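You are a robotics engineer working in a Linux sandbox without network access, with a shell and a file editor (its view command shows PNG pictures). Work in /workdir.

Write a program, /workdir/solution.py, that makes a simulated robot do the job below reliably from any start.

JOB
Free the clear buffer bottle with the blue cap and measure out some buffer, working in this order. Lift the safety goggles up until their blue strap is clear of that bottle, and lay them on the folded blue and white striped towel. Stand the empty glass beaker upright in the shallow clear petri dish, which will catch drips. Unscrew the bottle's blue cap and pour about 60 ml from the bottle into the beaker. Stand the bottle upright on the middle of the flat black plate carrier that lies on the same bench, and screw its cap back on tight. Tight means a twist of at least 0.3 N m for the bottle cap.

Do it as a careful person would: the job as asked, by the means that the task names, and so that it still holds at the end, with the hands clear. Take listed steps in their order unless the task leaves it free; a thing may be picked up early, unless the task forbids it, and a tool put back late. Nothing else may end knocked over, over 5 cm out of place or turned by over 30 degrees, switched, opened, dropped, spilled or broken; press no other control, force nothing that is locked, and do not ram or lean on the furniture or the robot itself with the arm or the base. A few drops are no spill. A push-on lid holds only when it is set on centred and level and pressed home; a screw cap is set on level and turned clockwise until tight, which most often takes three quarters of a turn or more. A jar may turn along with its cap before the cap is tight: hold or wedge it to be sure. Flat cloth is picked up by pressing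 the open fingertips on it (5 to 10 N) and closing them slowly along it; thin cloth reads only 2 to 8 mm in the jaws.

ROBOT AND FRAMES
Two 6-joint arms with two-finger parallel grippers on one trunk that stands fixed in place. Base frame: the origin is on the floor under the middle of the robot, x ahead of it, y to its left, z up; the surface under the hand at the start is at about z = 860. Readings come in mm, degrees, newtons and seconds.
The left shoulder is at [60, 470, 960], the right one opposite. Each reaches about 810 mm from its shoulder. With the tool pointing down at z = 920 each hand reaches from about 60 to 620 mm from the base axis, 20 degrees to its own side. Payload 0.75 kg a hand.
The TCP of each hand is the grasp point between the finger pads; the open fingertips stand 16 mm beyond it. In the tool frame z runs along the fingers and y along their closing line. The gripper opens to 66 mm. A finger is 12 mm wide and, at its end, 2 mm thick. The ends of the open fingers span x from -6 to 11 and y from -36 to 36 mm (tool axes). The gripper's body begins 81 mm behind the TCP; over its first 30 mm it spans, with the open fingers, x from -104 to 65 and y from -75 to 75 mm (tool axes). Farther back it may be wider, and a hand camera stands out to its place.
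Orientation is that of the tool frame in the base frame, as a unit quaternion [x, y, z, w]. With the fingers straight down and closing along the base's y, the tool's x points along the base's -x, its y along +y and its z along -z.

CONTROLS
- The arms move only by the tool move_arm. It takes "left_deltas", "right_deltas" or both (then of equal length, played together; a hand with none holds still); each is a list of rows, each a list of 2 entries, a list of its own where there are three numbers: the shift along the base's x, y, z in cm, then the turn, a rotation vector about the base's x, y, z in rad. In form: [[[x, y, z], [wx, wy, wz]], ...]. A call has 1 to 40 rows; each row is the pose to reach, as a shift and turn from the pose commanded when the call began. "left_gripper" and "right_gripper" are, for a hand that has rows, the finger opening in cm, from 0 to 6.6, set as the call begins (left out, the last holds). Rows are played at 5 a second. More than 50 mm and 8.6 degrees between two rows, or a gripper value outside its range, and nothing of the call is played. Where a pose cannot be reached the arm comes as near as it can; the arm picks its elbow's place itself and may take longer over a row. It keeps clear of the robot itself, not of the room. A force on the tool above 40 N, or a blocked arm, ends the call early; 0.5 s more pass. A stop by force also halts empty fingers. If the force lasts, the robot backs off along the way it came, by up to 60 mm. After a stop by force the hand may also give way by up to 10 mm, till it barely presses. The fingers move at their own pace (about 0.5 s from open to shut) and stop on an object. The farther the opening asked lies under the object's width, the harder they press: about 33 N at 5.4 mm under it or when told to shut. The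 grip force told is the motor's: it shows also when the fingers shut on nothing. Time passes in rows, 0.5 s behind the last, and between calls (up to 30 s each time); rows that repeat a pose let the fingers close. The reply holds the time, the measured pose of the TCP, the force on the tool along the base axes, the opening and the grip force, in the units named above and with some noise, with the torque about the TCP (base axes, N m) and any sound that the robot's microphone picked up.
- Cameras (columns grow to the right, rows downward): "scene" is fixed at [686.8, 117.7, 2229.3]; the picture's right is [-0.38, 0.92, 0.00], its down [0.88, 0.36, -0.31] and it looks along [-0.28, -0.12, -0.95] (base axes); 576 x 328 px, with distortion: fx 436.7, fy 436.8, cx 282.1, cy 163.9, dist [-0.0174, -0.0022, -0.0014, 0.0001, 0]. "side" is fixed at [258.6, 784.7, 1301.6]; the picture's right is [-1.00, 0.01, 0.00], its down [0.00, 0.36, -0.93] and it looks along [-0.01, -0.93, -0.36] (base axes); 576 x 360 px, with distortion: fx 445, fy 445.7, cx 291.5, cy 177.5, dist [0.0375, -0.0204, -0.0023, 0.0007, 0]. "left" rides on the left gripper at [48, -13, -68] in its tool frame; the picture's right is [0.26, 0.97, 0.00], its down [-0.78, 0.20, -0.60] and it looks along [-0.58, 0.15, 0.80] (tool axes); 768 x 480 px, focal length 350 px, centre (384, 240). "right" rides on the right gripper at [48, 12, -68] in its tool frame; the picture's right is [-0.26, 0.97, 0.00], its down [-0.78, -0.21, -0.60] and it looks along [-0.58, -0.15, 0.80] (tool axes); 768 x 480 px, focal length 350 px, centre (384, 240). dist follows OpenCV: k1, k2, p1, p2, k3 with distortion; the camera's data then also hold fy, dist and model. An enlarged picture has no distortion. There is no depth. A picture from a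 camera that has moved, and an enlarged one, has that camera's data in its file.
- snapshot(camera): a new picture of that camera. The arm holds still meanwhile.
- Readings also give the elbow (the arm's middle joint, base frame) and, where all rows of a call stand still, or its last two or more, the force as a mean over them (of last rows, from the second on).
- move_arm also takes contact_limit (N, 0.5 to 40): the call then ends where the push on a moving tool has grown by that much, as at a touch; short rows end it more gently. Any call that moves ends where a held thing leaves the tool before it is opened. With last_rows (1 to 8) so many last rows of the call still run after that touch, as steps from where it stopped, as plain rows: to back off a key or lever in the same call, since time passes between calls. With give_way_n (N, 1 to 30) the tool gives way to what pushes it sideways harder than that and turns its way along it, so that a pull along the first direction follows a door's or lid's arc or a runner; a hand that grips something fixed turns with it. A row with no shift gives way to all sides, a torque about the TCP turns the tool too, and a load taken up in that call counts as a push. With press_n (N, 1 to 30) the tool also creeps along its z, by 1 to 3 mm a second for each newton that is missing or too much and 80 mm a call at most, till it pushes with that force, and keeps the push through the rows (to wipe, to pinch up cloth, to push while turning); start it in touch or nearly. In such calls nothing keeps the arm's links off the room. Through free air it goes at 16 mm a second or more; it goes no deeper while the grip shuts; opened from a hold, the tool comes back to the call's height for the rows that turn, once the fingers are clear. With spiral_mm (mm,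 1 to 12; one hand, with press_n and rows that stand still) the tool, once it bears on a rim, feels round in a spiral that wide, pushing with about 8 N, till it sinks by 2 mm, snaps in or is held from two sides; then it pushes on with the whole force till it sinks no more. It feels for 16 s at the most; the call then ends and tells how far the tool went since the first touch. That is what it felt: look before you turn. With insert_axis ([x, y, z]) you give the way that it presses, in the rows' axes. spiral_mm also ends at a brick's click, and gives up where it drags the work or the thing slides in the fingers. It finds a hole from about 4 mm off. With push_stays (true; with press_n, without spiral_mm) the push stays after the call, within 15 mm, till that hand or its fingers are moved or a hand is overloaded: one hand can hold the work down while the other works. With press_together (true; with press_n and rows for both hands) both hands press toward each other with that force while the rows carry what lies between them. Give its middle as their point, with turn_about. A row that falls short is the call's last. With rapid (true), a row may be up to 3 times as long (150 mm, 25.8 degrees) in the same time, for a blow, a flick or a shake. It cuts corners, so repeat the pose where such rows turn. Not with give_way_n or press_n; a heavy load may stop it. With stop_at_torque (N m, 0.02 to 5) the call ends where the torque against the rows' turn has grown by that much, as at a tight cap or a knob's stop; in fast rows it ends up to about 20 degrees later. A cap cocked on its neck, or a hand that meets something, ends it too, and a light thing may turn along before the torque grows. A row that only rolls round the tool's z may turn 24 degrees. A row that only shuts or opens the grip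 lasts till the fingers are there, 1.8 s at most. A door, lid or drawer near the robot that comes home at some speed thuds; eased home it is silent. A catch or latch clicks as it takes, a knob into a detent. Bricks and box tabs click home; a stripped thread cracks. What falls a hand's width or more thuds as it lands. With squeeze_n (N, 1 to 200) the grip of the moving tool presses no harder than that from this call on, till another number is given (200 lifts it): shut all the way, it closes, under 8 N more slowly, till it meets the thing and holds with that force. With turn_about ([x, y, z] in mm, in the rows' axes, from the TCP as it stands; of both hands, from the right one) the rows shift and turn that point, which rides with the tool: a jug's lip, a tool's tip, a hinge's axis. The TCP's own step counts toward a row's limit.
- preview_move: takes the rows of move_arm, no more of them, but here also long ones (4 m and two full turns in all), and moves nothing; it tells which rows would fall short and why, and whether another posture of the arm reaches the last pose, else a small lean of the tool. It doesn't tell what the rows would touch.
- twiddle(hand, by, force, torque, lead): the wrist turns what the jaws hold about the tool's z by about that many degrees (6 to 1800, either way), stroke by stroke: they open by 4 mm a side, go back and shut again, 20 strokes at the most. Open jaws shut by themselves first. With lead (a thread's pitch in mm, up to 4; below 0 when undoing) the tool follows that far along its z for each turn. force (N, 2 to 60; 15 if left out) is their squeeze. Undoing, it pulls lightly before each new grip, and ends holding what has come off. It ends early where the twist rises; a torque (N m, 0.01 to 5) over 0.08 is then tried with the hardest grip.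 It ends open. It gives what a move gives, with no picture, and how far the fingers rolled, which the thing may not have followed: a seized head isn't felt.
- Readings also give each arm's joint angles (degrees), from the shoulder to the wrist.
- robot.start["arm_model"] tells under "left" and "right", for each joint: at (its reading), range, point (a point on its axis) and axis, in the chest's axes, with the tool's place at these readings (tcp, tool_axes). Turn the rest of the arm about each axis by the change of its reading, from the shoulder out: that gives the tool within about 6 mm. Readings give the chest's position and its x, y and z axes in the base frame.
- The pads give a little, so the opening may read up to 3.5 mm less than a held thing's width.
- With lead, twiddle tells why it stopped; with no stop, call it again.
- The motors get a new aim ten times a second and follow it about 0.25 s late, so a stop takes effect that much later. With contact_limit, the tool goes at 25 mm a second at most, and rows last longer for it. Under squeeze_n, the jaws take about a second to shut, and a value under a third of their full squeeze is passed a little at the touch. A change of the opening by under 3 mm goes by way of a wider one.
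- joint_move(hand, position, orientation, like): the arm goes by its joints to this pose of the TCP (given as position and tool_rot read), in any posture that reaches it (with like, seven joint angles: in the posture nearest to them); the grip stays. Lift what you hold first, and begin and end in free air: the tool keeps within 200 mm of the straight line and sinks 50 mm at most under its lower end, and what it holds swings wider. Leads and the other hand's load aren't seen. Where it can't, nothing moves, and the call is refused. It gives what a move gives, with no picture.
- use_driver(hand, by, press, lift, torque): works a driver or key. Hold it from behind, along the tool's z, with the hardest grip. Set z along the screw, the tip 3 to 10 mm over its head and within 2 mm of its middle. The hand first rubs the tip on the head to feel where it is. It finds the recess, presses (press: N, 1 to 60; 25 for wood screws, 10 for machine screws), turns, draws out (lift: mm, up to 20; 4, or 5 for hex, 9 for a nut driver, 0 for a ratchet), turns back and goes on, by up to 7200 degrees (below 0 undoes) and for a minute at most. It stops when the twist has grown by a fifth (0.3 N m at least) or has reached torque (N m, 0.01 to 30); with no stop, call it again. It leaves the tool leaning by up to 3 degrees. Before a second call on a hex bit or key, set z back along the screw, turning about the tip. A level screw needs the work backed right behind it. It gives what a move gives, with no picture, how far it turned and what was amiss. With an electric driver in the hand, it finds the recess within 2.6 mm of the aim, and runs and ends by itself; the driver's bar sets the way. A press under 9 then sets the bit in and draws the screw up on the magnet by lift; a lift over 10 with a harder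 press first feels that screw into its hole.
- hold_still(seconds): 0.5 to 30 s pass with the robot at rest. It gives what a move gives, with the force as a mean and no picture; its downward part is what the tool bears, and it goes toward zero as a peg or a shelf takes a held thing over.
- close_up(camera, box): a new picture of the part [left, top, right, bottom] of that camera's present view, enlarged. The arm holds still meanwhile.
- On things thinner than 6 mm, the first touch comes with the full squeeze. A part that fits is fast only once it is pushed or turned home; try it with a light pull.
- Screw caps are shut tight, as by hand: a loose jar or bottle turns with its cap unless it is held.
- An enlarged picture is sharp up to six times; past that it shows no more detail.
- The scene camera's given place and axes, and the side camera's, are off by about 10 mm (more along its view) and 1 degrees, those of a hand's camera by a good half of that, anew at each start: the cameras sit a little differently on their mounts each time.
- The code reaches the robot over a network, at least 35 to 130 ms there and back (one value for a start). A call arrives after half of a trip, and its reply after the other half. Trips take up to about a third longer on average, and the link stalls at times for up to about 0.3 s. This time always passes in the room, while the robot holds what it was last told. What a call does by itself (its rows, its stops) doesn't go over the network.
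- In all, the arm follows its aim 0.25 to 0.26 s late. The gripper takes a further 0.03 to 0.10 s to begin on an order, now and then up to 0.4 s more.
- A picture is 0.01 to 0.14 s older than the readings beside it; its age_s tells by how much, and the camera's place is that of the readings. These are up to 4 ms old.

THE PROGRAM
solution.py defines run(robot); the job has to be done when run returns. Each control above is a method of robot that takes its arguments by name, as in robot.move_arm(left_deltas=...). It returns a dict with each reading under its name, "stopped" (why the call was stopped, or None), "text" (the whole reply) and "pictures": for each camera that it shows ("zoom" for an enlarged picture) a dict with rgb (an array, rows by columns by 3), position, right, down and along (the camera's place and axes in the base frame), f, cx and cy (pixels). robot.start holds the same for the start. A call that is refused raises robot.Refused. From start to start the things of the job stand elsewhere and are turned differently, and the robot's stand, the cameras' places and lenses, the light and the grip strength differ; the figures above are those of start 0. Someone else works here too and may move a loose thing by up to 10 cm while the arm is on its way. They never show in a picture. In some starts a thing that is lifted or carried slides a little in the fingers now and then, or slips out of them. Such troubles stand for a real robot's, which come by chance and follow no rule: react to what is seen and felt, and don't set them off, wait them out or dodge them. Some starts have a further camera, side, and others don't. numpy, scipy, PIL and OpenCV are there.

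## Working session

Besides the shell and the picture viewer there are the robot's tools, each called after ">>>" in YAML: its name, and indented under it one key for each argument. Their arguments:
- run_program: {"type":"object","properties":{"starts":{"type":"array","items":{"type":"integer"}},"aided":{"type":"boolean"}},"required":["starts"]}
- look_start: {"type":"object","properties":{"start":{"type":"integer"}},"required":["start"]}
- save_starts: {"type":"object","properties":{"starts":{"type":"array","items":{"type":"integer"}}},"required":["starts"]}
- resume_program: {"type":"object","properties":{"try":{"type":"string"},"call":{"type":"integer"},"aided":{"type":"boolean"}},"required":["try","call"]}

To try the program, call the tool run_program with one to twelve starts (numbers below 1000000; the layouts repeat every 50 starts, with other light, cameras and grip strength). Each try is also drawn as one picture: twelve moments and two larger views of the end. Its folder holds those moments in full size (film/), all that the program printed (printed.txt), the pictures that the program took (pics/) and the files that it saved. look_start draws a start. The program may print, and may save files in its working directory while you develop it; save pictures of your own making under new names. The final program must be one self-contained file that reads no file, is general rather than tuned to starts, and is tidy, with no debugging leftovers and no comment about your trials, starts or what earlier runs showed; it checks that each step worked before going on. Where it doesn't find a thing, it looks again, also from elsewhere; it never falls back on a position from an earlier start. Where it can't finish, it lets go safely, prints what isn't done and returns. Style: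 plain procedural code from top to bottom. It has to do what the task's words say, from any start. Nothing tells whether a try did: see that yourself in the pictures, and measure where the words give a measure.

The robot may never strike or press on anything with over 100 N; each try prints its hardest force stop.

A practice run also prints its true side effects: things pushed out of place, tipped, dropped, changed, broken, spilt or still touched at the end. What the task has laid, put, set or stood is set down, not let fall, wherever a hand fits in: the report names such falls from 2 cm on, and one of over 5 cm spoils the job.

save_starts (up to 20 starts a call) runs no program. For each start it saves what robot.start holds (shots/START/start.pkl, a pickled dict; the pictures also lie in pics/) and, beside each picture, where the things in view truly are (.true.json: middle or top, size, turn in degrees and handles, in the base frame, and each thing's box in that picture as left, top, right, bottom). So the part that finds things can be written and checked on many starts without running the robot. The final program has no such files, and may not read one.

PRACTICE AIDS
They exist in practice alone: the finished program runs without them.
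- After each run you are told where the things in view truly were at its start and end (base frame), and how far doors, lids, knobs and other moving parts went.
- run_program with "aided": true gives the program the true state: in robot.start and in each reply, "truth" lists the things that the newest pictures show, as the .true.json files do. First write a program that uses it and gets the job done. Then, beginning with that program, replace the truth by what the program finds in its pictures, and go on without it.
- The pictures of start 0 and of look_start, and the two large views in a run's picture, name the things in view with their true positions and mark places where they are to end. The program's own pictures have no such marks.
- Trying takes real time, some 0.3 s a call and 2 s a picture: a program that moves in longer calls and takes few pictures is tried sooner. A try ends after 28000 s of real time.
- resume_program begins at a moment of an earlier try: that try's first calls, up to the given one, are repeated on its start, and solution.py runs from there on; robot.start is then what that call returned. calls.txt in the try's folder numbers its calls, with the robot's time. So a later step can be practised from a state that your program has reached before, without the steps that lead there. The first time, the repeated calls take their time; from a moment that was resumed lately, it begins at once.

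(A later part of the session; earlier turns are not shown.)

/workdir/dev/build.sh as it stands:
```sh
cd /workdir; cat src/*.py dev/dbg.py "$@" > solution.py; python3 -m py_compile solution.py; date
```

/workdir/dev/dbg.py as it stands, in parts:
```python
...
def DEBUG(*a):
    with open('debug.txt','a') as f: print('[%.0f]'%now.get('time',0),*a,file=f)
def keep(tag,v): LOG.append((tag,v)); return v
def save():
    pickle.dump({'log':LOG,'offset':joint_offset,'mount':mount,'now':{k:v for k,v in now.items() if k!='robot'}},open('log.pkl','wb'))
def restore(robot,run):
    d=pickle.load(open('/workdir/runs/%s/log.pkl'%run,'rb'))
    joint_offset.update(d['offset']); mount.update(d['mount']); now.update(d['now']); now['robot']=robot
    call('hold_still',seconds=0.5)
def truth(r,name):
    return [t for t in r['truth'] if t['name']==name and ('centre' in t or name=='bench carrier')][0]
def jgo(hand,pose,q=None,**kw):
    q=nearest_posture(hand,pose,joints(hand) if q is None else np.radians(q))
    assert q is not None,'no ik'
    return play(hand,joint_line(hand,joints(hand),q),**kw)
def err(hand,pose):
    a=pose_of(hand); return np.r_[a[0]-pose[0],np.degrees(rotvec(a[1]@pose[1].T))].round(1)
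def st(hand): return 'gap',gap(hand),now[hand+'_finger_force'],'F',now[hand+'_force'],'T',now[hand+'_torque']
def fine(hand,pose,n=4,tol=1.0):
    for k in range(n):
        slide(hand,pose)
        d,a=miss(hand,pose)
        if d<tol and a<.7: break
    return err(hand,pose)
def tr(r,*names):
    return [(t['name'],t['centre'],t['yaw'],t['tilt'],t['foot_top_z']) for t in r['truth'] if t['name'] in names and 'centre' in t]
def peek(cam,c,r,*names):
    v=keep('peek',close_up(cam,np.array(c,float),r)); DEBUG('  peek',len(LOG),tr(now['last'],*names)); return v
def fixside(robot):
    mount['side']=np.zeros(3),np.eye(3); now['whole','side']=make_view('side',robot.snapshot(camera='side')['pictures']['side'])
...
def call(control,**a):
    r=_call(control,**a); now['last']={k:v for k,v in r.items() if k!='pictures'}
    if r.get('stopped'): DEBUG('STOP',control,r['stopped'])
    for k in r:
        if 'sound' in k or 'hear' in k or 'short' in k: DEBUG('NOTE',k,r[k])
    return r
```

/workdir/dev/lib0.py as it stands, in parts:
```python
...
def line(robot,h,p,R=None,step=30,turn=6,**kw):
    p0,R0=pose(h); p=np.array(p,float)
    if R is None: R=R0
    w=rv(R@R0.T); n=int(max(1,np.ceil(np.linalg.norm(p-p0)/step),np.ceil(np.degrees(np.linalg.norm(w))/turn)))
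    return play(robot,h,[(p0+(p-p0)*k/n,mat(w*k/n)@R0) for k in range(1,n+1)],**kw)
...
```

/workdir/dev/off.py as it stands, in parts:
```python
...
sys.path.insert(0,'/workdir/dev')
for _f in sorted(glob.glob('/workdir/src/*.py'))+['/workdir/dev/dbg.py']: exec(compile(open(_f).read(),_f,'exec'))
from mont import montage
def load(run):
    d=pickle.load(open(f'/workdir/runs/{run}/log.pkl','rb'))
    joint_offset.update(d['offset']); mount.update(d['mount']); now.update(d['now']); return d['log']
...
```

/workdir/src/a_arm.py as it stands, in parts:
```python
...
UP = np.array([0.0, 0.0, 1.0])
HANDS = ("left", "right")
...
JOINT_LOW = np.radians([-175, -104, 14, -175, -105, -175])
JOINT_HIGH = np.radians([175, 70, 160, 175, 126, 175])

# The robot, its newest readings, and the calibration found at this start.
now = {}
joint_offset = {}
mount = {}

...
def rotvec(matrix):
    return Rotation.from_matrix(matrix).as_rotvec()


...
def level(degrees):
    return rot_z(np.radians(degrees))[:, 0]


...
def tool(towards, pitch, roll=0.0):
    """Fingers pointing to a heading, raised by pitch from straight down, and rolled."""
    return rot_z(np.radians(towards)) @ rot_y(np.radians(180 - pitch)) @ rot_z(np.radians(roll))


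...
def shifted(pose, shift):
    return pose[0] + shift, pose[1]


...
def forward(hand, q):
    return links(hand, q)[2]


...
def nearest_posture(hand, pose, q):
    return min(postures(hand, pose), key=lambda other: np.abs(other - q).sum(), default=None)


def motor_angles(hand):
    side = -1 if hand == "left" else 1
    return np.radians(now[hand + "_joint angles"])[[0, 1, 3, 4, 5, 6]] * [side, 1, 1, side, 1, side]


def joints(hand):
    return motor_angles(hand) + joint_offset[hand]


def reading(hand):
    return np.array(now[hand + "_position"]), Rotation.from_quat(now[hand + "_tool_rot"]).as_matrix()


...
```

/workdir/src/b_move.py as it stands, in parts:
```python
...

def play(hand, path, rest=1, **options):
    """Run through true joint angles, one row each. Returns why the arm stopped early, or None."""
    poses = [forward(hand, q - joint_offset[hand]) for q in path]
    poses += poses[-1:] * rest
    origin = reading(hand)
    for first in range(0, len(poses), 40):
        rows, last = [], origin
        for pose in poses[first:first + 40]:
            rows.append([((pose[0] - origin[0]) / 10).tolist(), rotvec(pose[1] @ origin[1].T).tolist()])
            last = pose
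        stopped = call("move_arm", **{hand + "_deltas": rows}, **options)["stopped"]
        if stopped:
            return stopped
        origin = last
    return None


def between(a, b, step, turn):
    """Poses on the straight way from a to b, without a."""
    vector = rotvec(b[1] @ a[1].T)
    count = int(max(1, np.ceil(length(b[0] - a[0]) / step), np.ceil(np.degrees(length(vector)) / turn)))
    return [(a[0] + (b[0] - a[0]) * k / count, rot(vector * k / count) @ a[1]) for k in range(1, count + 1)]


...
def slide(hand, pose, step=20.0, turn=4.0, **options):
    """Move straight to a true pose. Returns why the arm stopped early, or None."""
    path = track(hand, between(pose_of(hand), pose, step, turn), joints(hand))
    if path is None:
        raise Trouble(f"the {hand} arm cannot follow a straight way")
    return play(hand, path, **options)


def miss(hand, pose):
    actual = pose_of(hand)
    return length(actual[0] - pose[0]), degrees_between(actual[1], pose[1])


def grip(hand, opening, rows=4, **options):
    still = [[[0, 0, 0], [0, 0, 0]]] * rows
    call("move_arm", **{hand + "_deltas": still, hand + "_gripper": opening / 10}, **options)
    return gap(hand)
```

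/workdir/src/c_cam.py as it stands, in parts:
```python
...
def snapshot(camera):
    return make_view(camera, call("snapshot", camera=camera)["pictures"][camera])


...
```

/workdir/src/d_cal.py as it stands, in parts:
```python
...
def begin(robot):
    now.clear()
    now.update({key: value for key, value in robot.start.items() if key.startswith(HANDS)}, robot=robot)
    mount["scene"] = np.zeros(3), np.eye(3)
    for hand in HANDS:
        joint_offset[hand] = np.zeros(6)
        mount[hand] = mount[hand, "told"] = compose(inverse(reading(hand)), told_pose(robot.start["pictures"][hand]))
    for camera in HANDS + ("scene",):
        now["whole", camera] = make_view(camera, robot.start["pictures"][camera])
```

```bash
cd /workdir; cat > dev/fr0.py <<'EOF'
from dev.off import *
def jac(h,q):
    p,R=forward(h,q); J=np.zeros((6,6))
    for i in range(6):
        d=np.zeros(6); d[i]=1e-5; p2,R2=forward(h,q+d); J[:3,i]=(p2-p)/1e-5/1000; J[3:,i]=rotvec(R2@R.T)/1e-5
    return J
for run in sys.argv[1:]:
    D=dict(load(run))['D']
    print(run)
    pq=None
    for h,tag,qa,r,t in D:
        now.update(r); q=motor_angles(h)
        q2=nearest_posture(h,reading(h),q)
        tau=jac(h,q).T@np.r_[r[h+'_force'],r[h+'_torque']]
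        print(h[0],'%5s'%tag,'%5.1f'%t,'dq',np.degrees(qa-pq).round(1) if pq is not None else '', 'e',np.degrees(q2-qa).round(2),'tau',tau.round(2), np.degrees(q).round() if tag=='big' else '')
        pq=qa
EOF
python3 -m dev.fr0 008_start2 | head -70
```

```text
008_start2
r   big   2.6 dq  e [ 0.05 -0.46  1.1  -0.21 -0.21  0.28] tau [ 0.09  1.3   4.59  0.02  3.13 -0.01] [40.  4. 82. -0. 84.  0.]
r small   3.4 dq [ 0.5  0.5  0.5 -0.5 -0.5 -1. ] e [-0.27 -0.35  0.41  0.32  0.13  0.36] tau [-0.42 -0.22  1.47 -0.07  1.57  0.07] 
r small   4.2 dq [ 0.5  0.5  0.5 -0.5 -0.5 -1. ] e [-0.11 -0.69  0.41  0.06 -0.24  0.2 ] tau [-0.43 -2.62 -2.28 -0.1  -0.04  0.06] 
r small   4.9 dq [ 0.5  0.5  0.5 -0.5 -0.5 -1. ] e [-0.13 -0.6   0.47  0.17 -0.38  0.26] tau [-0.67 -2.03 -2.26 -0.26 -0.33  0.04] 
r small   5.7 dq [ 0.5  0.5  0.5 -0.5 -0.5 -1. ] e [-0.3  -0.6   0.35  0.23 -0.11  0.14] tau [-0.3  -2.21 -2.1  -0.07 -0.13  0.05] 
r small   6.4 dq [ 0.5  0.5  0.5 -0.5 -0.5 -1. ] e [-0.1  -0.7   0.44  0.05 -0.12  0.31] tau [-0.55 -2.23 -2.12 -0.19 -0.13  0.06] 
r small   7.2 dq [ 0.5  0.5  0.5 -0.5 -0.5 -1. ] e [-0.19 -0.54  0.21  0.2   0.04  0.13] tau [-0.06 -2.19 -2.02 -0.02 -0.06  0.05] 
r small   8.0 dq [ 0.5  0.5  0.5 -0.5 -0.5 -1. ] e [-0.16 -0.69  0.48  0.16 -0.39  0.39] tau [-0.37 -2.43 -2.28 -0.16 -0.13  0.06] 
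r small   8.7 dq [-0.5 -0.5 -0.5  0.5  0.5  1. ] e [ 0.06  0.08  0.86  0.15 -0.36 -0.44] tau [ 0.13  1.49  4.34  0.11  2.14 -0.02] 
r small   9.5 dq [-0.5 -0.5 -0.5  0.5  0.5  1. ] e [ 0.37  0.56  1.06 -0.16 -0.48 -0.12] tau [ 0.22  2.67  3.88  0.1   1.21 -0.05] 
r small  10.3 dq [-0.5 -0.5 -0.5  0.5  0.5  1. ] e [ 0.24  1.06  0.91 -0.05 -0.29 -0.2 ] tau [ 0.51  2.74  3.36  0.31  0.8  -0.05] 
r small  11.0 dq [-0.5 -0.5 -0.5  0.5  0.5  1. ] e [ 0.11  1.55  0.79  0.1  -0.37 -0.51] tau [ 0.46  3.15  2.56  0.17 -0.06 -0.04] 
r small  11.8 dq [-0.5 -0.5 -0.5  0.5  0.5  1. ] e [ 0.29  1.56  1.08 -0.03 -0.68 -0.27] tau [ 0.29  3.28  1.99  0.03 -0.53 -0.04] 
r small  12.6 dq [-0.5 -0.5 -0.5  0.5  0.5  1. ] e [ 0.4   1.53  1.13 -0.23 -0.58  0.03] tau [ 0.19  3.19  1.91  0.04 -0.55 -0.02] 
r small  13.3 dq [-0.5 -0.5 -0.5  0.5  0.5  1. ] e [ 0.34  1.63  0.97 -0.3  -0.43 -0.01] tau [ 0.66  3.37  1.81  0.23 -0.73 -0.07] 
r   mid  14.1 dq [ 0.3 -1.6  1.1  3.9  2.8 -2.1] e [-0.01  1.55 -0.03 -0.22 -0.36  0.14] tau [-0.35 -0.6  -5.4  -0.07 -4.08  0.05] 
r   mid  15.0 dq [-3.8 -1.9  0.1 -7.  -0.7 -3.7] e [ 0.29  1.31  0.37  0.12 -0.05  0.15] tau [ 0.68 -0.49 -5.16  0.29 -3.32  0.03] 
r   mid  15.8 dq [-2.2 -1.6 -0.9  1.2  3.1 -0.4] e [ 0.21  1.42  1.02 -0.02 -0.71  0.1 ] tau [ 0.08  3.23  2.1   0.04 -0.53  0.04] 
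r  hold  16.6 dq [0. 0. 0. 0. 0. 0.] e [ 0.05  1.42  0.84  0.13 -0.45  0.05] tau [ 0.33  2.45  0.94  0.14 -0.89  0.05] 
r  hold  17.3 dq [0. 0. 0. 0. 0. 0.] e [-0.01  1.32  0.92  0.22 -0.57 -0.01] tau [ 0.37  2.3   0.79  0.18 -0.9   0.02] 
r   big  19.5 dq [ 10.6  10.8   1.4   8.  -52.4  38. ] e [ 0.23 -0.23  0.13 -1.49  0.65  1.18] tau [-0.61 -1.87 -0.86 -0.23  0.11 -0.09] [45. 10. 83.  5. 38. 33.]
r small  20.2 dq [-0.5 -0.5 -0.5  0.5  0.5  1. ] e [ 0.5   0.31  0.74 -1.07 -0.34  0.71] tau [ 1.01  0.4   1.11  0.1   0.8  -0.08] 
r small  21.0 dq [-0.5 -0.5 -0.5  0.5  0.5  1. ] e [ 0.57  0.86  0.88 -1.23 -0.23  1.06] tau [ 0.15  2.97  4.35 -0.13  1.87 -0.03] 
r small  21.8 dq [-0.5 -0.5 -0.5  0.5  0.5  1. ] e [ 0.43  1.33  0.95 -0.99 -0.24  0.61] tau [ 0.11  3.91  4.3  -0.24  1.6  -0.1 ] 
r small  22.5 dq [-0.5 -0.5 -0.5  0.5  0.5  1. ] e [ 0.53  1.8   1.29 -1.2  -0.74  0.97] tau [ 0.2   4.66  3.38 -0.01  0.84  0.05] 
r small  23.5 dq [-0.5 -0.5 -0.5  0.5  0.5  1. ] e [ 0.46  2.    1.05 -0.89 -0.57  0.49] tau [ 0.79  5.49  3.8  -0.09  0.85 -0.07] 
r small  24.2 dq [-0.5 -0.5 -0.5  0.5  0.5  1. ] e [ 0.52  1.93  1.11 -0.94 -0.44  0.84] tau [ 0.66  5.19  3.7  -0.13  0.86 -0.11] 
r small  25.0 dq [-0.5 -0.5 -0.5  0.5  0.5  1. ] e [ 0.55  2.06  0.8  -1.34 -0.24  0.98] tau [ 0.27  4.41  2.94 -0.17  0.56 -0.09] 
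r small  25.8 dq [ 0.5  0.5  0.5 -0.5 -0.5 -1. ] e [ 0.09  1.58  0.2  -0.94  0.22  1.05] tau [-0.65  1.95 -0.61 -0.06 -0.97  0.04] 
r small  26.5 dq [ 0.5  0.5  0.5 -0.5 -0.5 -1. ] e [ 0.23  0.98  0.36 -1.3  -0.1   1.46] tau [-0.69 -0.65 -4.    0.12 -2.25  0.14] 
r small  27.3 dq [ 0.5  0.5  0.5 -0.5 -0.5 -1. ] e [ 0.27  0.55  0.17 -1.23  0.02  1.37] tau [-0.58 -2.02 -3.81 -0.07 -1.77 -0.02] 
r small  28.1 dq [ 0.5  0.5  0.5 -0.5 -0.5 -1. ] e [ 0.21  0.05 -0.13 -1.29  0.37  1.79] tau [-0.44 -2.67 -2.16  0.07 -0.55  0.1 ] 
r small  28.8 dq [ 0.5  0.5  0.5 -0.5 -0.5 -1. ] e [ 0.11 -0.23  0.2  -0.92  0.    1.25] tau [-0.45 -2.47 -1.13  0.03 -0.14  0.07] 
r small  29.6 dq [ 0.5  0.5  0.5 -0.5 -0.5 -1. ] e [ 0.13 -0.31  0.34 -0.93 -0.22  1.29] tau [-0.34 -3.54 -3.29  0.16 -1.    0.11] 
r small  30.3 dq [ 0.5  0.5  0.5 -0.5 -0.5 -1. ] e [ 0.13 -0.23  0.16 -0.69 -0.17  0.98] tau [-0.22 -3.12 -2.96  0.15 -0.95  0.1 ] 
r   mid  31.2 dq [ 2.7  0.3 -2.2 -2.8 -1.4  0.7] e [ 0.18 -0.2   1.07 -1.14  0.12  1.32] tau [-0.61  0.64  4.54 -0.18  3.04 -0.01] 
r   mid  32.0 dq [-3.  -0.6 -0.5  1.6  0.6  1.1] e [ 0.68  0.47  1.2  -1.77 -0.65  1.42] tau [0.14 2.41 4.6  0.01 2.18 0.02] 
r   mid  32.9 dq [-2.  -0.4  2.4  4.5 -3.8  4.5] e [ 0.47  0.82  0.22 -1.07  0.08  0.48] tau [ 0.22 -1.65 -3.88  0.07 -1.81 -0.1 ] 
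r  hold  33.7 dq [0. 0. 0. 0. 0. 0.] e [ 0.38  0.83  0.23 -0.67  0.09  0.17] tau [-0.02 -1.93 -3.97  0.04 -1.8  -0.08] 
r  hold  34.5 dq [0. 0. 0. 0. 0. 0.] e [ 0.37  0.81  0.29 -0.65  0.05  0.14] tau [-0.19 -1.21 -3.12 -0.04 -1.42 -0.1 ] 
r   big  37.4 dq [-28.  -16.4  44.6 -24.2 -53.4 -55.3] e [-0.    1.68 -0.09 -1.36 -0.07  1.79] tau [-0.26  2.68 -1.71  0.21  0.16  0.11] [ 15.  -5. 126. -16. -20. -16.]
r small  38.2 dq [ 0.5  0.5  0.5 -0.5  0.5 -1. ] e [-0.6   1.03 -0.03 -2.42 -0.45  2.34] tau [-0.49  1.08 -2.24  0.26 -0.38  0.11] 
r small  39.0 dq [ 0.5  0.5  0.5 -0.5  0.5 -1. ] e [-0.41  0.5   0.12 -1.18 -0.38  1.13] tau [-0.64 -0.54 -2.71  0.33 -0.63  0.14] 
r small  39.7 dq [ 0.5  0.5  0.5 -0.5  0.5 -1. ] e [-0.29  0.01  0.   -1.07 -0.24  0.98] tau [-0.37 -1.19 -2.6   0.08 -1.06 -0.07] 
r small  40.5 dq [ 0.5  0.5  0.5 -0.5  0.5 -1. ] e [-0.29 -0.39 -0.03 -1.35 -0.19  1.47] tau [-0.52 -2.46 -2.46  0.1  -1.03 -0.05] 
r small  41.5 dq [ 0.5  0.5  0.5 -0.5  0.5 -1. ] e [-0.2  -0.51  0.02 -1.5  -0.1   1.51] tau [ 0.41 -2.02 -1.96  0.06 -1.11  0.05] 
r small  42.2 dq [ 0.5  0.5  0.5 -0.5  0.5 -1. ] e [-0.36 -0.57 -0.03 -2.31 -0.1   2.5 ] tau [-0.64 -1.61 -1.6   0.22 -0.8   0.09] 
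r small  43.0 dq [ 0.5  0.5  0.5 -0.5  0.5 -1. ] e [-0.32 -0.43  0.25 -0.9  -0.61  1.01] tau [-0.45 -2.84 -3.35  0.21 -1.38  0.04] 
r small  43.7 dq [-0.5 -0.5 -0.5  0.5 -0.5  1. ] e [ 0.15  0.01  0.79 -1.27 -0.01  0.81] tau [ 0.76 -0.1   1.5  -0.13  0.45  0.02] 
r small  44.5 dq [-0.5 -0.5 -0.5  0.5 -0.5  1. ] e [ 0.05  0.53  0.75 -2.14  0.37  1.74] tau [-0.43  1.81  2.88 -0.13  1.15 -0.08] 
r small  45.4 dq [-0.5 -0.5 -0.5  0.5 -0.5  1. ] e [-0.09  1.03  0.76 -2.04  0.11  1.63] tau [-0.29  2.69  2.95 -0.11  1.5  -0.03] 
r small  46.3 dq [-0.5 -0.5 -0.5  0.5 -0.5  1. ] e [-0.11  1.34  0.78 -2.24  0.26  2.08] tau [-0.38  4.    3.15 -0.12  1.64 -0.05] 
r small  47.0 dq [-0.5 -0.5 -0.5  0.5 -0.5  1. ] e [ 0.1   1.59  0.97 -1.11 -0.09  0.9 ] tau [ 0.23  4.25  3.54 -0.21  1.8  -0.06] 
r small  47.8 dq [-0.5 -0.5 -0.5  0.5 -0.5  1. ] e [-0.03  1.52  0.89 -1.65 -0.15  1.47] tau [-0.02  3.96  2.56 -0.07  1.51  0.01] 
r small  48.5 dq [-0.5 -0.5 -0.5  0.5 -0.5  1. ] e [-0.    1.47  0.87 -1.65  0.05  1.44] tau [ 0.44  4.25  3.63 -0.16  1.66  0.03] 
r   mid  49.9 dq [-0.9  4.4  5.9  5.4  3.9  1.1] e [ 0.01 -0.43  0.48 -1.17 -0.92  0.97] tau [-0.14 -2.49 -2.3  -0.03 -1.21 -0.09] 
r   mid  50.7 dq [-3.6 -0.   2.  -3.9  1.2  1.3] e [ 0.21 -0.43 -0.05 -0.9  -0.07  0.91] tau [ 0.71 -2.17 -2.53 -0.01 -1.31  0.02] 
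r   mid  51.6 dq [ 2.1 -3.6 -2.  -1.3 -3.5  5.2] e [-0.31  1.34  1.15 -0.77 -0.04  0.61] tau [-0.95  4.14  3.5   0.01  1.94 -0.01] 
r  hold  52.4 dq [0. 0. 0. 0. 0. 0.] e [-0.27  1.28  1.07 -0.79 -0.    0.82] tau [-0.92  4.09  2.92 -0.02  1.77 -0.06] 
r  hold  53.2 dq [0. 0. 0. 0. 0. 0.] e [-0.23  1.25  0.98 -0.79  0.12  0.84] tau [-1.21  3.99  3.06  0.03  1.82 -0.05] 
r   big  56.3 dq [-12.3 -13.7 -42.   14.4 127.9   9.6] e [ 0.33  0.72  0.94 -0.24 -0.85 -0.09] tau [ 0.25  1.8   1.74  0.14 -0.57 -0.01] [  0. -19.  92.  -0. 108.  -0.]
l   big  58.1 dq [-40.2  24.3  -9.8   0.  -24.5  -0.2] e [ 0.18 -0.59  0.01 -0.59  0.47 -0.26] tau [-0.65 -2.07 -2.56 -0.24 -0.65  0.01] [-40.   4.  81.  -1.  85.  -0.]
l small  59.0 dq [ 0.5  0.5  0.5 -0.5  0.5  1. ] e [ 0.3  -0.64  0.12 -0.65 -0.35  0.32] tau [-0.36 -2.23 -2.95 -0.11 -1.33  0.02] 
l small  59.7 dq [ 0.5  0.5  0.5 -0.5  0.5  1. ] e [ 0.29 -0.75  0.29 -0.85 -0.52  0.3 ] tau [-0.37 -2.62 -2.96 -0.2  -1.06 -0.05] 
l small  60.5 dq [ 0.5  0.5  0.5 -0.5  0.5  1. ] e [ 0.43 -0.58  0.04 -0.99 -0.26  0.39] tau [-0.3  -2.21 -2.53 -0.1  -0.97 -0.01] 
l small  61.4 dq [ 0.5  0.5  0.5 -0.5  0.5  1. ] e [ 0.52 -0.48  0.13 -1.   -0.13  0.48] tau [-0.3  -1.91 -1.86 -0.14 -0.61 -0.02] 
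l small  62.1 dq [ 0.5  0.5  0.5 -0.5  0.5  1. ] e [ 0.2  -0.8   0.17 -0.49 -0.24  0.03] tau [ 0.08 -2.03 -2.49  0.03 -0.84 -0.07] 
l small  62.9 dq [ 0.5  0.5  0.5 -0.5  0.5  1. ] e [ 0.11 -0.64  0.14 -0.49 -0.18 -0.06] tau [-0.57 -2.29 -2.66 -0.33 -0.97 -0.07] 
l small  63.7 dq [ 0.5  0.5  0.5 -0.5  0.5  1. ] e [ 0.38 -0.86  0.41 -0.81 -0.46  0.17] tau [-0.43 -2.05 -2.5  -0.25 -0.94 -0.02] 
```

```bash
cd /workdir; cat > dev/fr1.py <<'EOF'
from dev.off import *
import matplotlib; matplotlib.use('Agg'); import matplotlib.pyplot as plt
fig,ax=plt.subplots(6,2,figsize=(16,12))
for c,run in enumerate(['008_start2','008_start13']):
    D=dict(load(run))['D']; E=[];Q=[]
    for h,tag,qa,r,t in D:
        now.update(r); q=motor_angles(h); q2=nearest_posture(h,reading(h),q)
        E.append(np.degrees(q2-qa)); Q.append(np.degrees(qa))
    E=np.array(E);Q=np.array(Q); dQ=np.r_[Q[:1]*0,np.diff(Q,axis=0)]
    for j in range(6):
        ax[j,c].plot(E[:,j],'k-',lw=.5); ax[j,c].scatter(range(len(E)),E[:,j],c=np.where(dQ[:,j]>0,'r',np.where(dQ[:,j]<0,'b','g')),s=np.where(np.abs(dQ[:,j])>1.2,40,8)); ax[j,c].grid()
plt.tight_layout(); plt.savefig('pics/fr.png',dpi=80)
EOF
python3 -m dev.fr1
```

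```text
Traceback (most recent call last):
  File "/workdir/dev/fr1.py", line 2, in <module>
    import matplotlib; matplotlib.use('Agg'); import matplotlib.pyplot as plt
    ^^^^^^^^^^^^^^^^^
ModuleNotFoundError: No module named 'matplotlib'
```

```bash
cd /workdir; cat > dev/plot.py <<'EOF'
import numpy as np, cv2
def plot(series,w=700,h=170,title='',ylim=None):
    "series: list of (x,y,colour,kind)"
    im=np.full((h,w,3),255,np.uint8)
    X=np.concatenate([np.asarray(s[0],float) for s in series]);Y=np.concatenate([np.asarray(s[1],float) for s in series])
    x0,x1=X.min(),X.max()+1e-9; y0,y1=ylim or (np.nanmin(Y),np.nanmax(Y)+1e-9)
    f=lambda x,y:(int(45+(x-x0)/(x1-x0)*(w-55)),int(h-18-(y-y0)/(y1-y0)*(h-30)))
    def ticks(a,b):
        s=10**np.floor(np.log10((b-a)/2)); s*= 1 if (b-a)/s<7 else 2 if (b-a)/s<14 else 5
        return np.arange(np.ceil(a/s),np.floor(b/s)+1)*s
    for t in ticks(y0,y1): cv2.line(im,f(x0,t),f(x1,t),(220,220,220)); cv2.putText(im,'%g'%round(t,4),(2,f(x0,t)[1]+4),0,.35,(0,0,0))
    for t in ticks(x0,x1): cv2.line(im,f(t,y0),f(t,y1),(230,230,230)); cv2.putText(im,'%g'%round(t,4),(f(t,y0)[0]-8,h-4),0,.35,(0,0,0))
    for x,y,c,k in series:
        P=[f(a,b) for a,b in zip(x,y) if np.isfinite(b)]
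        if k=='-': cv2.polylines(im,[np.array(P,np.int32)],False,c,1,cv2.LINE_AA)
        else:
            for p in P: cv2.circle(im,p,k,c,-1,cv2.LINE_AA)
    cv2.putText(im,title,(50,12),0,.4,(0,0,0))
    return im
EOF
cat > dev/fr1.py <<'EOF'
from dev.off import *
from plot import plot
cols=[]
for c,run in enumerate(['008_start2','008_start13']):
    D=dict(load(run))['D']; E=[];Q=[]
    for h,tag,qa,r,t in D:
        now.update(r); q=motor_angles(h); q2=nearest_posture(h,reading(h),q)
        E.append(np.degrees(q2-qa)); Q.append(np.degrees(qa))
    E=np.array(E);Q=np.array(Q); dQ=np.r_[Q[:1]*0,np.diff(Q,axis=0)]; n=np.arange(len(E)); ims=[]
    for j in range(6):
        S=[(n,E[:,j],(0,0,0),'-')]
        for m,col in((dQ[:,j]>0,(0,0,255)),(dQ[:,j]<0,(255,0,0))):
            big=np.abs(dQ[:,j])>1.2
            S+=[(n[m&big],E[m&big,j],col,4),(n[m&~big],E[m&~big,j],col,2)]
        ims.append(plot(S,title='%s j%d'%(run,j+1)))
    cols.append(np.vstack(ims))
cv2.imwrite('pics/fr.png',np.hstack(cols))
EOF
python3 -m dev.fr1
```

```text
(no output)
```

View /workdir/pics/fr.png

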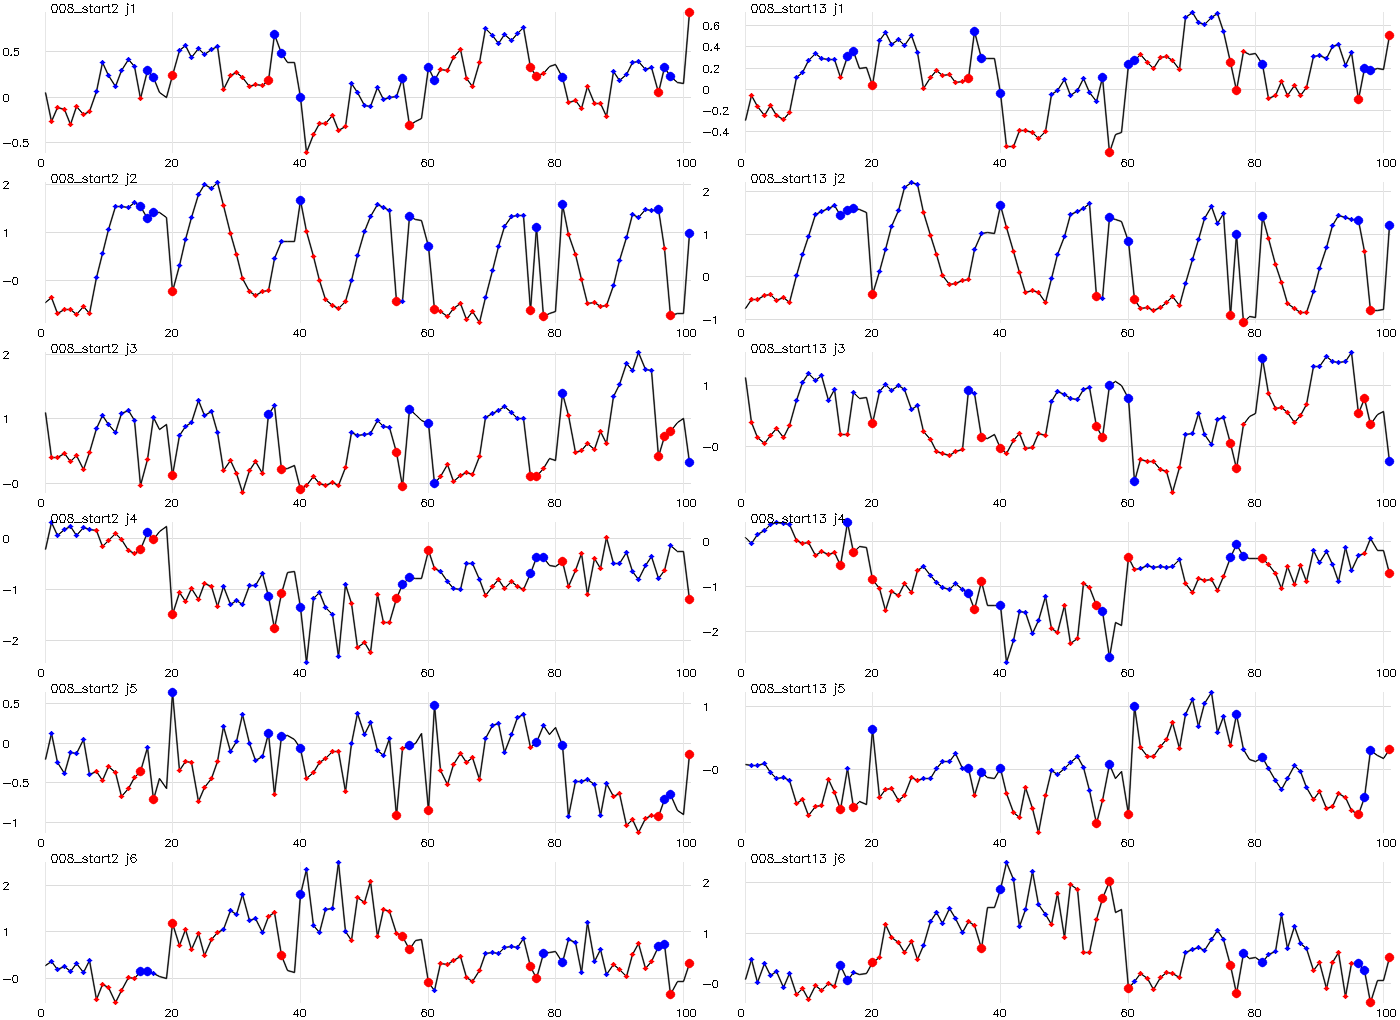

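```bash
cd /workdir; python3 - <<'EOF'
s=open('src/a_arm.py').read()
s=s.replace('''JOINT_HIGH = np.radians([175, 70, 160, 175, 126, 175])
''','''JOINT_HIGH = np.radians([175, 70, 160, 175, 126, 175])
FRICTION = np.radians([0.2, 1.05, 0.42, 0.15, 0.2, 0.2])  # how far a command leads a moving joint
''')
s=s.replace("joint_offset = {}\n","lead = {}\njoint_offset = {}\n")
open('src/a_arm.py','w').write(s)
s=open('src/b_move.py').read()
a=s.index('def play'); b=s.index('def between')
s=s[:a]+'''def play(hand, path, rest=1, **options):
    """Run through true joint angles, leading each joint by its friction. Returns why it stopped, or None."""
    start, ahead, origin = joints(hand), lead[hand], reading(hand)
    poses = [origin]
    for before, q in zip([start] + path, path):
        ahead = np.clip(ahead + 12 * (q - before), -FRICTION, FRICTION)
        poses += between(poses[-1], forward(hand, q - joint_offset[hand] + ahead - lead[hand]), 48, 8.3)
    poses += poses[-1:] * rest
    for first in range(0, len(poses) - 1, 40):
        origin = poses[first]
        rows = [[((pose[0] - origin[0]) / 10).tolist(), rotvec(pose[1] @ origin[1].T).tolist()]
                for pose in poses[first + 1:first + 41]]
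        stopped = call("move_arm", **{hand + "_deltas": rows}, **options)["stopped"]
        if stopped:
            lead[hand] = np.zeros(6)
            return stopped
    stuck = np.abs(joints(hand) - start) < np.radians(0.15)
    lead[hand] = np.clip(ahead + stuck * (path[-1] - joints(hand)), -FRICTION, FRICTION)
    return None


'''+s[b:]
s=s.replace('''def grip(''','''def settle(hand, pose, tolerance=1.0, tries=4):
    """Correct what the soft joints left over. Returns the distance that remains."""
    for _ in range(tries):
        distance, angle = miss(hand, pose)
        if distance < tolerance and angle < 0.7 * tolerance:
            break
        slide(hand, pose)
    return miss(hand, pose)[0]


def grip(''')
open('src/b_move.py','w').write(s)
s=open('src/d_cal.py').read()
s=s.replace("joint_offset[hand] = np.zeros(6)","joint_offset[hand], lead[hand] = np.zeros(6), np.zeros(6)")
open('src/d_cal.py','w').write(s)
s=open('dev/dbg.py').read()
s=s.replace("'mount':mount,","'mount':mount,'lead':lead,").replace("now['robot']=robot\n","now['robot']=robot\n    lead.update(d.get('lead') or {h:np.zeros(6) for h in HANDS})\n")
a=s.index('def fine'); b=s.index('def tr(')
s=s[:a]+'''def fine(hand,pose,n=4,tol=1.0,**kw):
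    slide(hand,pose,**kw); out=[err(hand,pose)]
    for k in range(n):
        d,a=miss(hand,pose)
        if d<tol and a<.7: break
        slide(hand,pose); out.append(err(hand,pose))
    return ' '.join(map(str,out))
'''+s[b:]
open('dev/dbg.py','w').write(s)
EOF
tail -3 runs/007_start2/calls.txt; python3 - <<'EOF'
import json
for t in json.load(open('/workdir/shots/2/pics/000_scene.true.json')) if __import__('os').path.exists('/workdir/shots/2/pics/000_scene.true.json') else []: print(t)
EOF
ls shots/2 shots/2/*
```

```text
112 137.5 s move_arm
113 137.5 s close_up
114 140.5 s move_arm
time_s
things
shots/2/start.pkl

shots/2:
pics
start.pkl

shots/2/pics:
000_left.json
000_left.png
000_left.true.json
000_right.json
000_right.png
000_right.true.json
000_scene.json
000_scene.png
000_scene.true.json
000_side.json
000_side.png
000_side.true.json
```

```bash
cd /workdir; python3 - <<'EOF'
import json
for t in json.load(open('/workdir/shots/2/pics/000_scene.true.json'))['things']: print(t)
EOF
cat > dev/exp6.py <<'EOF'
def run(robot):
    restore(robot,'007_start2'); fixside(robot)
    h='left'; B=np.array([375,50,860.]); R=tool(-53,80)
    P=(B+[0,0,75]+level(-53)*15,R)
    grip(h,66,rows=2)
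    jgo(h,shifted(P,200*UP-60*level(-53)),[0,0,90,0,-30,0]); DEBUG('arr',err(h,shifted(P,200*UP-60*level(-53))),np.degrees(joints(h)))
    DEBUG(fine(h,shifted(P,65*UP-70*level(-53))))
    keep('pre',snapshot(h))
    DEBUG(fine(h,shifted(P,65*UP)),st(h))
    keep('pre',snapshot(h)); peek('side',[375,50,950],100,'buffer bottle')
    for dz in(45,30,15,0):
        slide(h,shifted(P,dz*UP),step=6); DEBUG(dz,err(h,shifted(P,dz*UP)),st(h))
    keep('pre',snapshot(h)); peek('side',[375,50,950],100,'buffer bottle')
    grip(h,0,rows=6); DEBUG(err(h,P),st(h)); peek('side',[375,50,950],100,'buffer bottle'); peek('scene',[375,50,950],80)
    DEBUG(fine(h,shifted(P,40*UP),step=8),st(h)); peek('side',[375,50,980],100,'buffer bottle'); keep('held',snapshot(h))
    DEBUG(now['last']['text'])
    save()
EOF
sh dev/build.sh dev/exp6.py
```

```text
{'name': 'safety goggles', 'centre': [365.0, 50.0, 897.0], 'size': [164.0, 159.0, 76.0], 'yaw': -90.0, 'tilt': 1, 'foot_top_z': [859.0, 936.0], 'box': [304, 161, 364, 223]}
{'name': 'blotting towel', 'top': [285.0, -250.0, 876.0], 'size': [150.0, 156.0], 'yaw': -109.0}
{'name': 'lab beaker', 'centre': [292.0, 248.0, 907.0], 'size': [75.0, 71.0, 95.0], 'yaw': -101.0, 'tilt': 0, 'foot_top_z': [860.0, 955.0], 'box': [387, 150, 424, 183]}
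{'name': 'petri dish', 'top': [429.0, 298.0, 864.0], 'size': [61.0, 61.0], 'yaw': 71.0}
{'name': 'buffer bottle', 'centre': [375.0, 50.0, 934.0], 'size': [66.0, 66.0, 148.0], 'yaw': -90.0, 'tilt': 0, 'foot_top_z': [860.0, 1008.0], 'box': [320, 179, 350, 211]}
{'name': 'bench carrier', 'top': [555.0, -46.0, 884.0], 'size': [89.0, 131.0], 'yaw': -68.0}
{'name': 'bottle cap', 'centre': [375.0, 50.0, 1003.0], 'size': [42.0, 42.0, 16.0], 'yaw': -90.0, 'tilt': 0, 'foot_top_z': [995.0, 1011.0], 'box': [331, 179, 350, 196]}
{'name': 'petri dish', 'centre': [429.0, 298.0, 867.0], 'size': [88.0, 88.0, 14.0], 'yaw': 71.0, 'tilt': 0, 'foot_top_z': [860.0, 874.0], 'box': [405, 202, 438, 234]}
{'name': 'blotting towel', 'centre': [285.0, -250.0, 868.0], 'size': [158.0, 164.0, 17.0], 'yaw': -109.0, 'tilt': 0, 'foot_top_z': [860.0, 877.0], 'box': [192, 134, 262, 201]}
{'name': 'teaching block', 'centre': [550.0, -610.0, 877.0], 'size': [86.0, 100.0, 34.0], 'yaw': -82.0, 'tilt': 0, 'foot_top_z': [860.0, 894.0], 'box': [68, 238, 106, 281]}
{'name': 'plate lid', 'centre': [570.0, 170.0, 872.0], 'size': [86.0, 128.0, 9.0], 'yaw': -6.0, 'tilt': 0, 'foot_top_z': [867.0, 876.0], 'box': [354, 251, 404, 290]}
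{'name': 'microplate', 'centre': [570.0, 170.0, 867.0], 'size': [86.0, 128.0, 14.0], 'yaw': -6.0, 'tilt': 0, 'foot_top_z': [860.0, 874.0], 'box': [354, 252, 403, 289]}
{'name': 'bench plate reader open key', 'centre': [671.0, -278.0, 1042.0], 'handles': [[668.0, -278.0, 1042.0]], 'moves': 'slides', 'axis': [1.0, 0.0, 0.0], 'now': -0.0, 'shut_open': [0.0, 3.0], 'box': [189, 314, 202, 319]}
{'name': 'plate nest', 'centre': [570.0, 360.0, 872.0], 'size': [104.0, 146.0, 24.0], 'yaw': -90.0, 'tilt': 0, 'foot_top_z': [860.0, 884.0], 'box': [428, 242, 474, 300]}
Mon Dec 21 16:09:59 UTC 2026
```

>>> resume_program:
  try: "007_start2"
  call: 114
  aided: true

```text
start 2: the program ran to its end; ended at 169 s after 28 calls; force stops 0; side effects: buffer is still touched; picture: runs/009_start2/film.png
truly, at the start (base frame, mm): safety goggles middle [365.0, 50.0, 897.0], turned -90.0 degrees; blotting towel top [285.0, -250.0, 876.0], turned -109.0 degrees; lab beaker middle [292.0, 248.0, 907.0], turned -101.0 degrees; petri dish top [429.0, 298.0, 864.0], turned 71.0 degrees; buffer bottle middle [375.0, 50.0, 934.0], turned -90.0 degrees; bench carrier top [555.0, -46.0, 884.0], turned -68.0 degrees; bottle cap middle [375.0, 50.0, 1003.0], turned -90.0 degrees; petri dish middle [429.0, 298.0, 867.0], turned 71.0 degrees; blotting towel middle [285.0, -250.0, 868.0], turned -109.0 degrees; teaching block middle [550.0, -610.0, 877.0], turned -82.0 degrees; plate lid middle [570.0, 170.0, 872.0], turned -6.0 degrees; microplate middle [570.0, 170.0, 867.0], turned -6.0 degrees; bench plate reader open key middle [671.0, -278.0, 1042.0], slid to -0.0 (shut 0.0, open 3.0); plate nest middle [570.0, 360.0, 872.0], turned -90.0 degrees
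truly, at the end (base frame, mm): safety goggles middle [287.0, -245.0, 914.0], turned -97.0 degrees; blotting towel top [285.0, -250.0, 876.0], turned -109.0 degrees; lab beaker middle [293.0, 249.0, 907.0], turned -101.0 degrees; petri dish top [429.0, 298.0, 864.0], turned 71.0 degrees; buffer bottle middle [376.0, 51.0, 974.0], turned -90.0 degrees; bench carrier top [555.0, -46.0, 884.0], turned -68.0 degrees; bottle cap middle [376.0, 51.0, 1044.0], turned -90.0 degrees; plate carrier middle [560.0, -44.0, 875.0], turned -68.0 degrees; plate lid middle [570.0, 170.0, 872.0], turned -6.0 degrees; microplate middle [570.0, 170.0, 867.0], turned -6.0 degrees; petri dish middle [429.0, 298.0, 867.0], turned 71.0 degrees; blotting towel middle [285.0, -250.0, 868.0], turned -109.0 degrees; plate nest middle [570.0, 360.0, 872.0], turned -90.0 degrees; teaching block middle [550.0, -610.0, 877.0], turned -82.0 degrees; bench plate reader tray middle [775.0, -127.0, 924.0], slid to 0.0 (shut 0.0, open 190.0); bench plate reader open key middle [671.0, -278.0, 1042.0], slid to -0.0 (shut 0.0, open 3.0)
truly, parts that move: bench plate reader open key slides from 0 (shut) to 3 (open) mm: -0 at the start, -0 to -0 on the way, -0 at the end; bench plate reader read key slides from 0 (shut) to 3 (open) mm: -0 at the start, -0 to -0 on the way, -0 at the end; bench plate reader tray slides from 0 (shut) to 190 (open) mm: 0 at the start, 0 to 0 on the way, 0 at the end; incubator door turns from 0 (shut) to 115 (open) degrees: 0 at the start, 0 to 0 on the way, 0 at the end
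```

```bash
cd /workdir; cat runs/009_start2/debug.txt; ls runs/009_start2/pics; cat dev/mont.py; python3 dev/mont.py pics/m.png 3 0.75 runs/009_start2/pics/*.png
```

```text
[148] arr [ -0.1  -1.3 -10.7   0.8   0.5   0. ] [-53.46 -10.56 120.81  -3.15  -9.13   2.97]
[150] [ 0.  -0.9  0.3  0.2  0.4 -0. ]
[156] [ 0.4  1.7 -2.5 -0.1 -0.2  0.3] [-2.1 -1.6  1.8 -0.2  0.1 -0.3] [ 0.2  0.   2.8 -0.5 -0.1  0. ] [ 0.3  0.6 -1.9  0.3 -0.1  0.1] [-1.1  0.  -0.6  0.4  0.1 -0.3] ('gap', 66.0, 0.0, 'F', [5.9, -7.6, -6.3], 'T', [0.32, 0.25, 0.03])
[156]   peek 3 [('buffer bottle', [375.0, 50.0, 934.0], -90.0, 0, [860.0, 1008.0])]
[158] 45 [ 0.2 -0.3  0.7 -0.2  0.4 -0. ] ('gap', 66.0, 0.1, 'F', [2.9, -2.4, 6.1], 'T', [0.32, 0.2, -0.01])
[159] 30 [-0.4  0.9 -0.4  0.  -0.5  0.2] ('gap', 66.0, 0.2, 'F', [3.9, -3.0, 6.1], 'T', [0.29, 0.19, -0.08])
[160] 15 [-0.7  0.4  0.8 -0.   0.3 -0. ] ('gap', 66.0, 0.1, 'F', [0.9, -3.8, 5.8], 'T', [0.02, 0.03, 0.07])
[162] 0 [-0.6 -0.7  0.4 -0.2  0.2  0. ] ('gap', 66.0, 0.0, 'F', [2.4, -1.2, 6.1], 'T', [0.29, 0.2, -0.07])
[162]   peek 5 [('buffer bottle', [375.0, 50.0, 934.0], -90.0, 0, [860.0, 1008.0])]
[164] [-0.9 -0.9  0.6 -0.3 -0.2 -0.1] ('gap', 58.7, 32.8, 'F', [1.4, 0.2, 6.7], 'T', [0.41, 0.34, -0.05])
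[164]   peek 6 [('buffer bottle', [375.0, 50.0, 934.0], -90.0, 0, [860.0, 1008.0])]
[164]   peek 7 []
[168] [ 1.   1.4 -6.3  0.8  0.4 -0.1] [-1.1 -0.2 -0.5  0.3  0.2  0.2] [ 0.2  0.3  1.4 -0.2 -0.3 -0.1] [-0.8 -0.1  0.4 -0.1  0.3 -0.1] ('gap', 58.7, 33.1, 'F', [3.5, -1.5, -11.0], 'T', [-0.25, -0.3, -0.07])
[168]   peek 8 [('buffer bottle', [376.0, 51.0, 974.0], -90.0, 0, [900.0, 1048.0])]
[168] taken
140_side.json
140_side.png
145_left.json
145_left.png
151_left.json
151_left.png
152_zoom.json
152_zoom.png
158_left.json
158_left.png
159_zoom.json
159_zoom.png
161_zoom.json
161_zoom.png
162_zoom.json
162_zoom.png
168_zoom.json
168_zoom.png
169_left.json
169_left.png
import sys,cv2,numpy as np
def montage(files,out,cols=3,scale=1.0,labels=None):
    ims=[cv2.imread(f) if isinstance(f,str) else f for f in files]
    h=max(i.shape[0] for i in ims); w=max(i.shape[1] for i in ims)
    rows=(len(ims)+cols-1)//cols
    M=np.zeros((rows*h,cols*w,3),np.uint8)
    for k,i in enumerate(ims):
        i=i.copy()
        if labels is not None: cv2.putText(i,str(labels[k]),(5,18),0,0.6,(0,255,255),2)
        M[k//cols*h:k//cols*h+i.shape[0],k%cols*w:k%cols*w+i.shape[1]]=i
    if scale!=1: M=cv2.resize(M,None,fx=scale,fy=scale,interpolation=cv2.INTER_AREA if scale<1 else cv2.INTER_CUBIC)
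    cv2.imwrite(out,M)
if __name__=='__main__':
    out=sys.argv[1]; cols=int(sys.argv[2]); sc=float(sys.argv[3]); fs=sys.argv[4:]
    montage(fs,out,cols,sc,[f.split('/')[-3]+'/'+f.split('/')[-1][:-4] if f.count('/')>=2 else f for f in fs])
```

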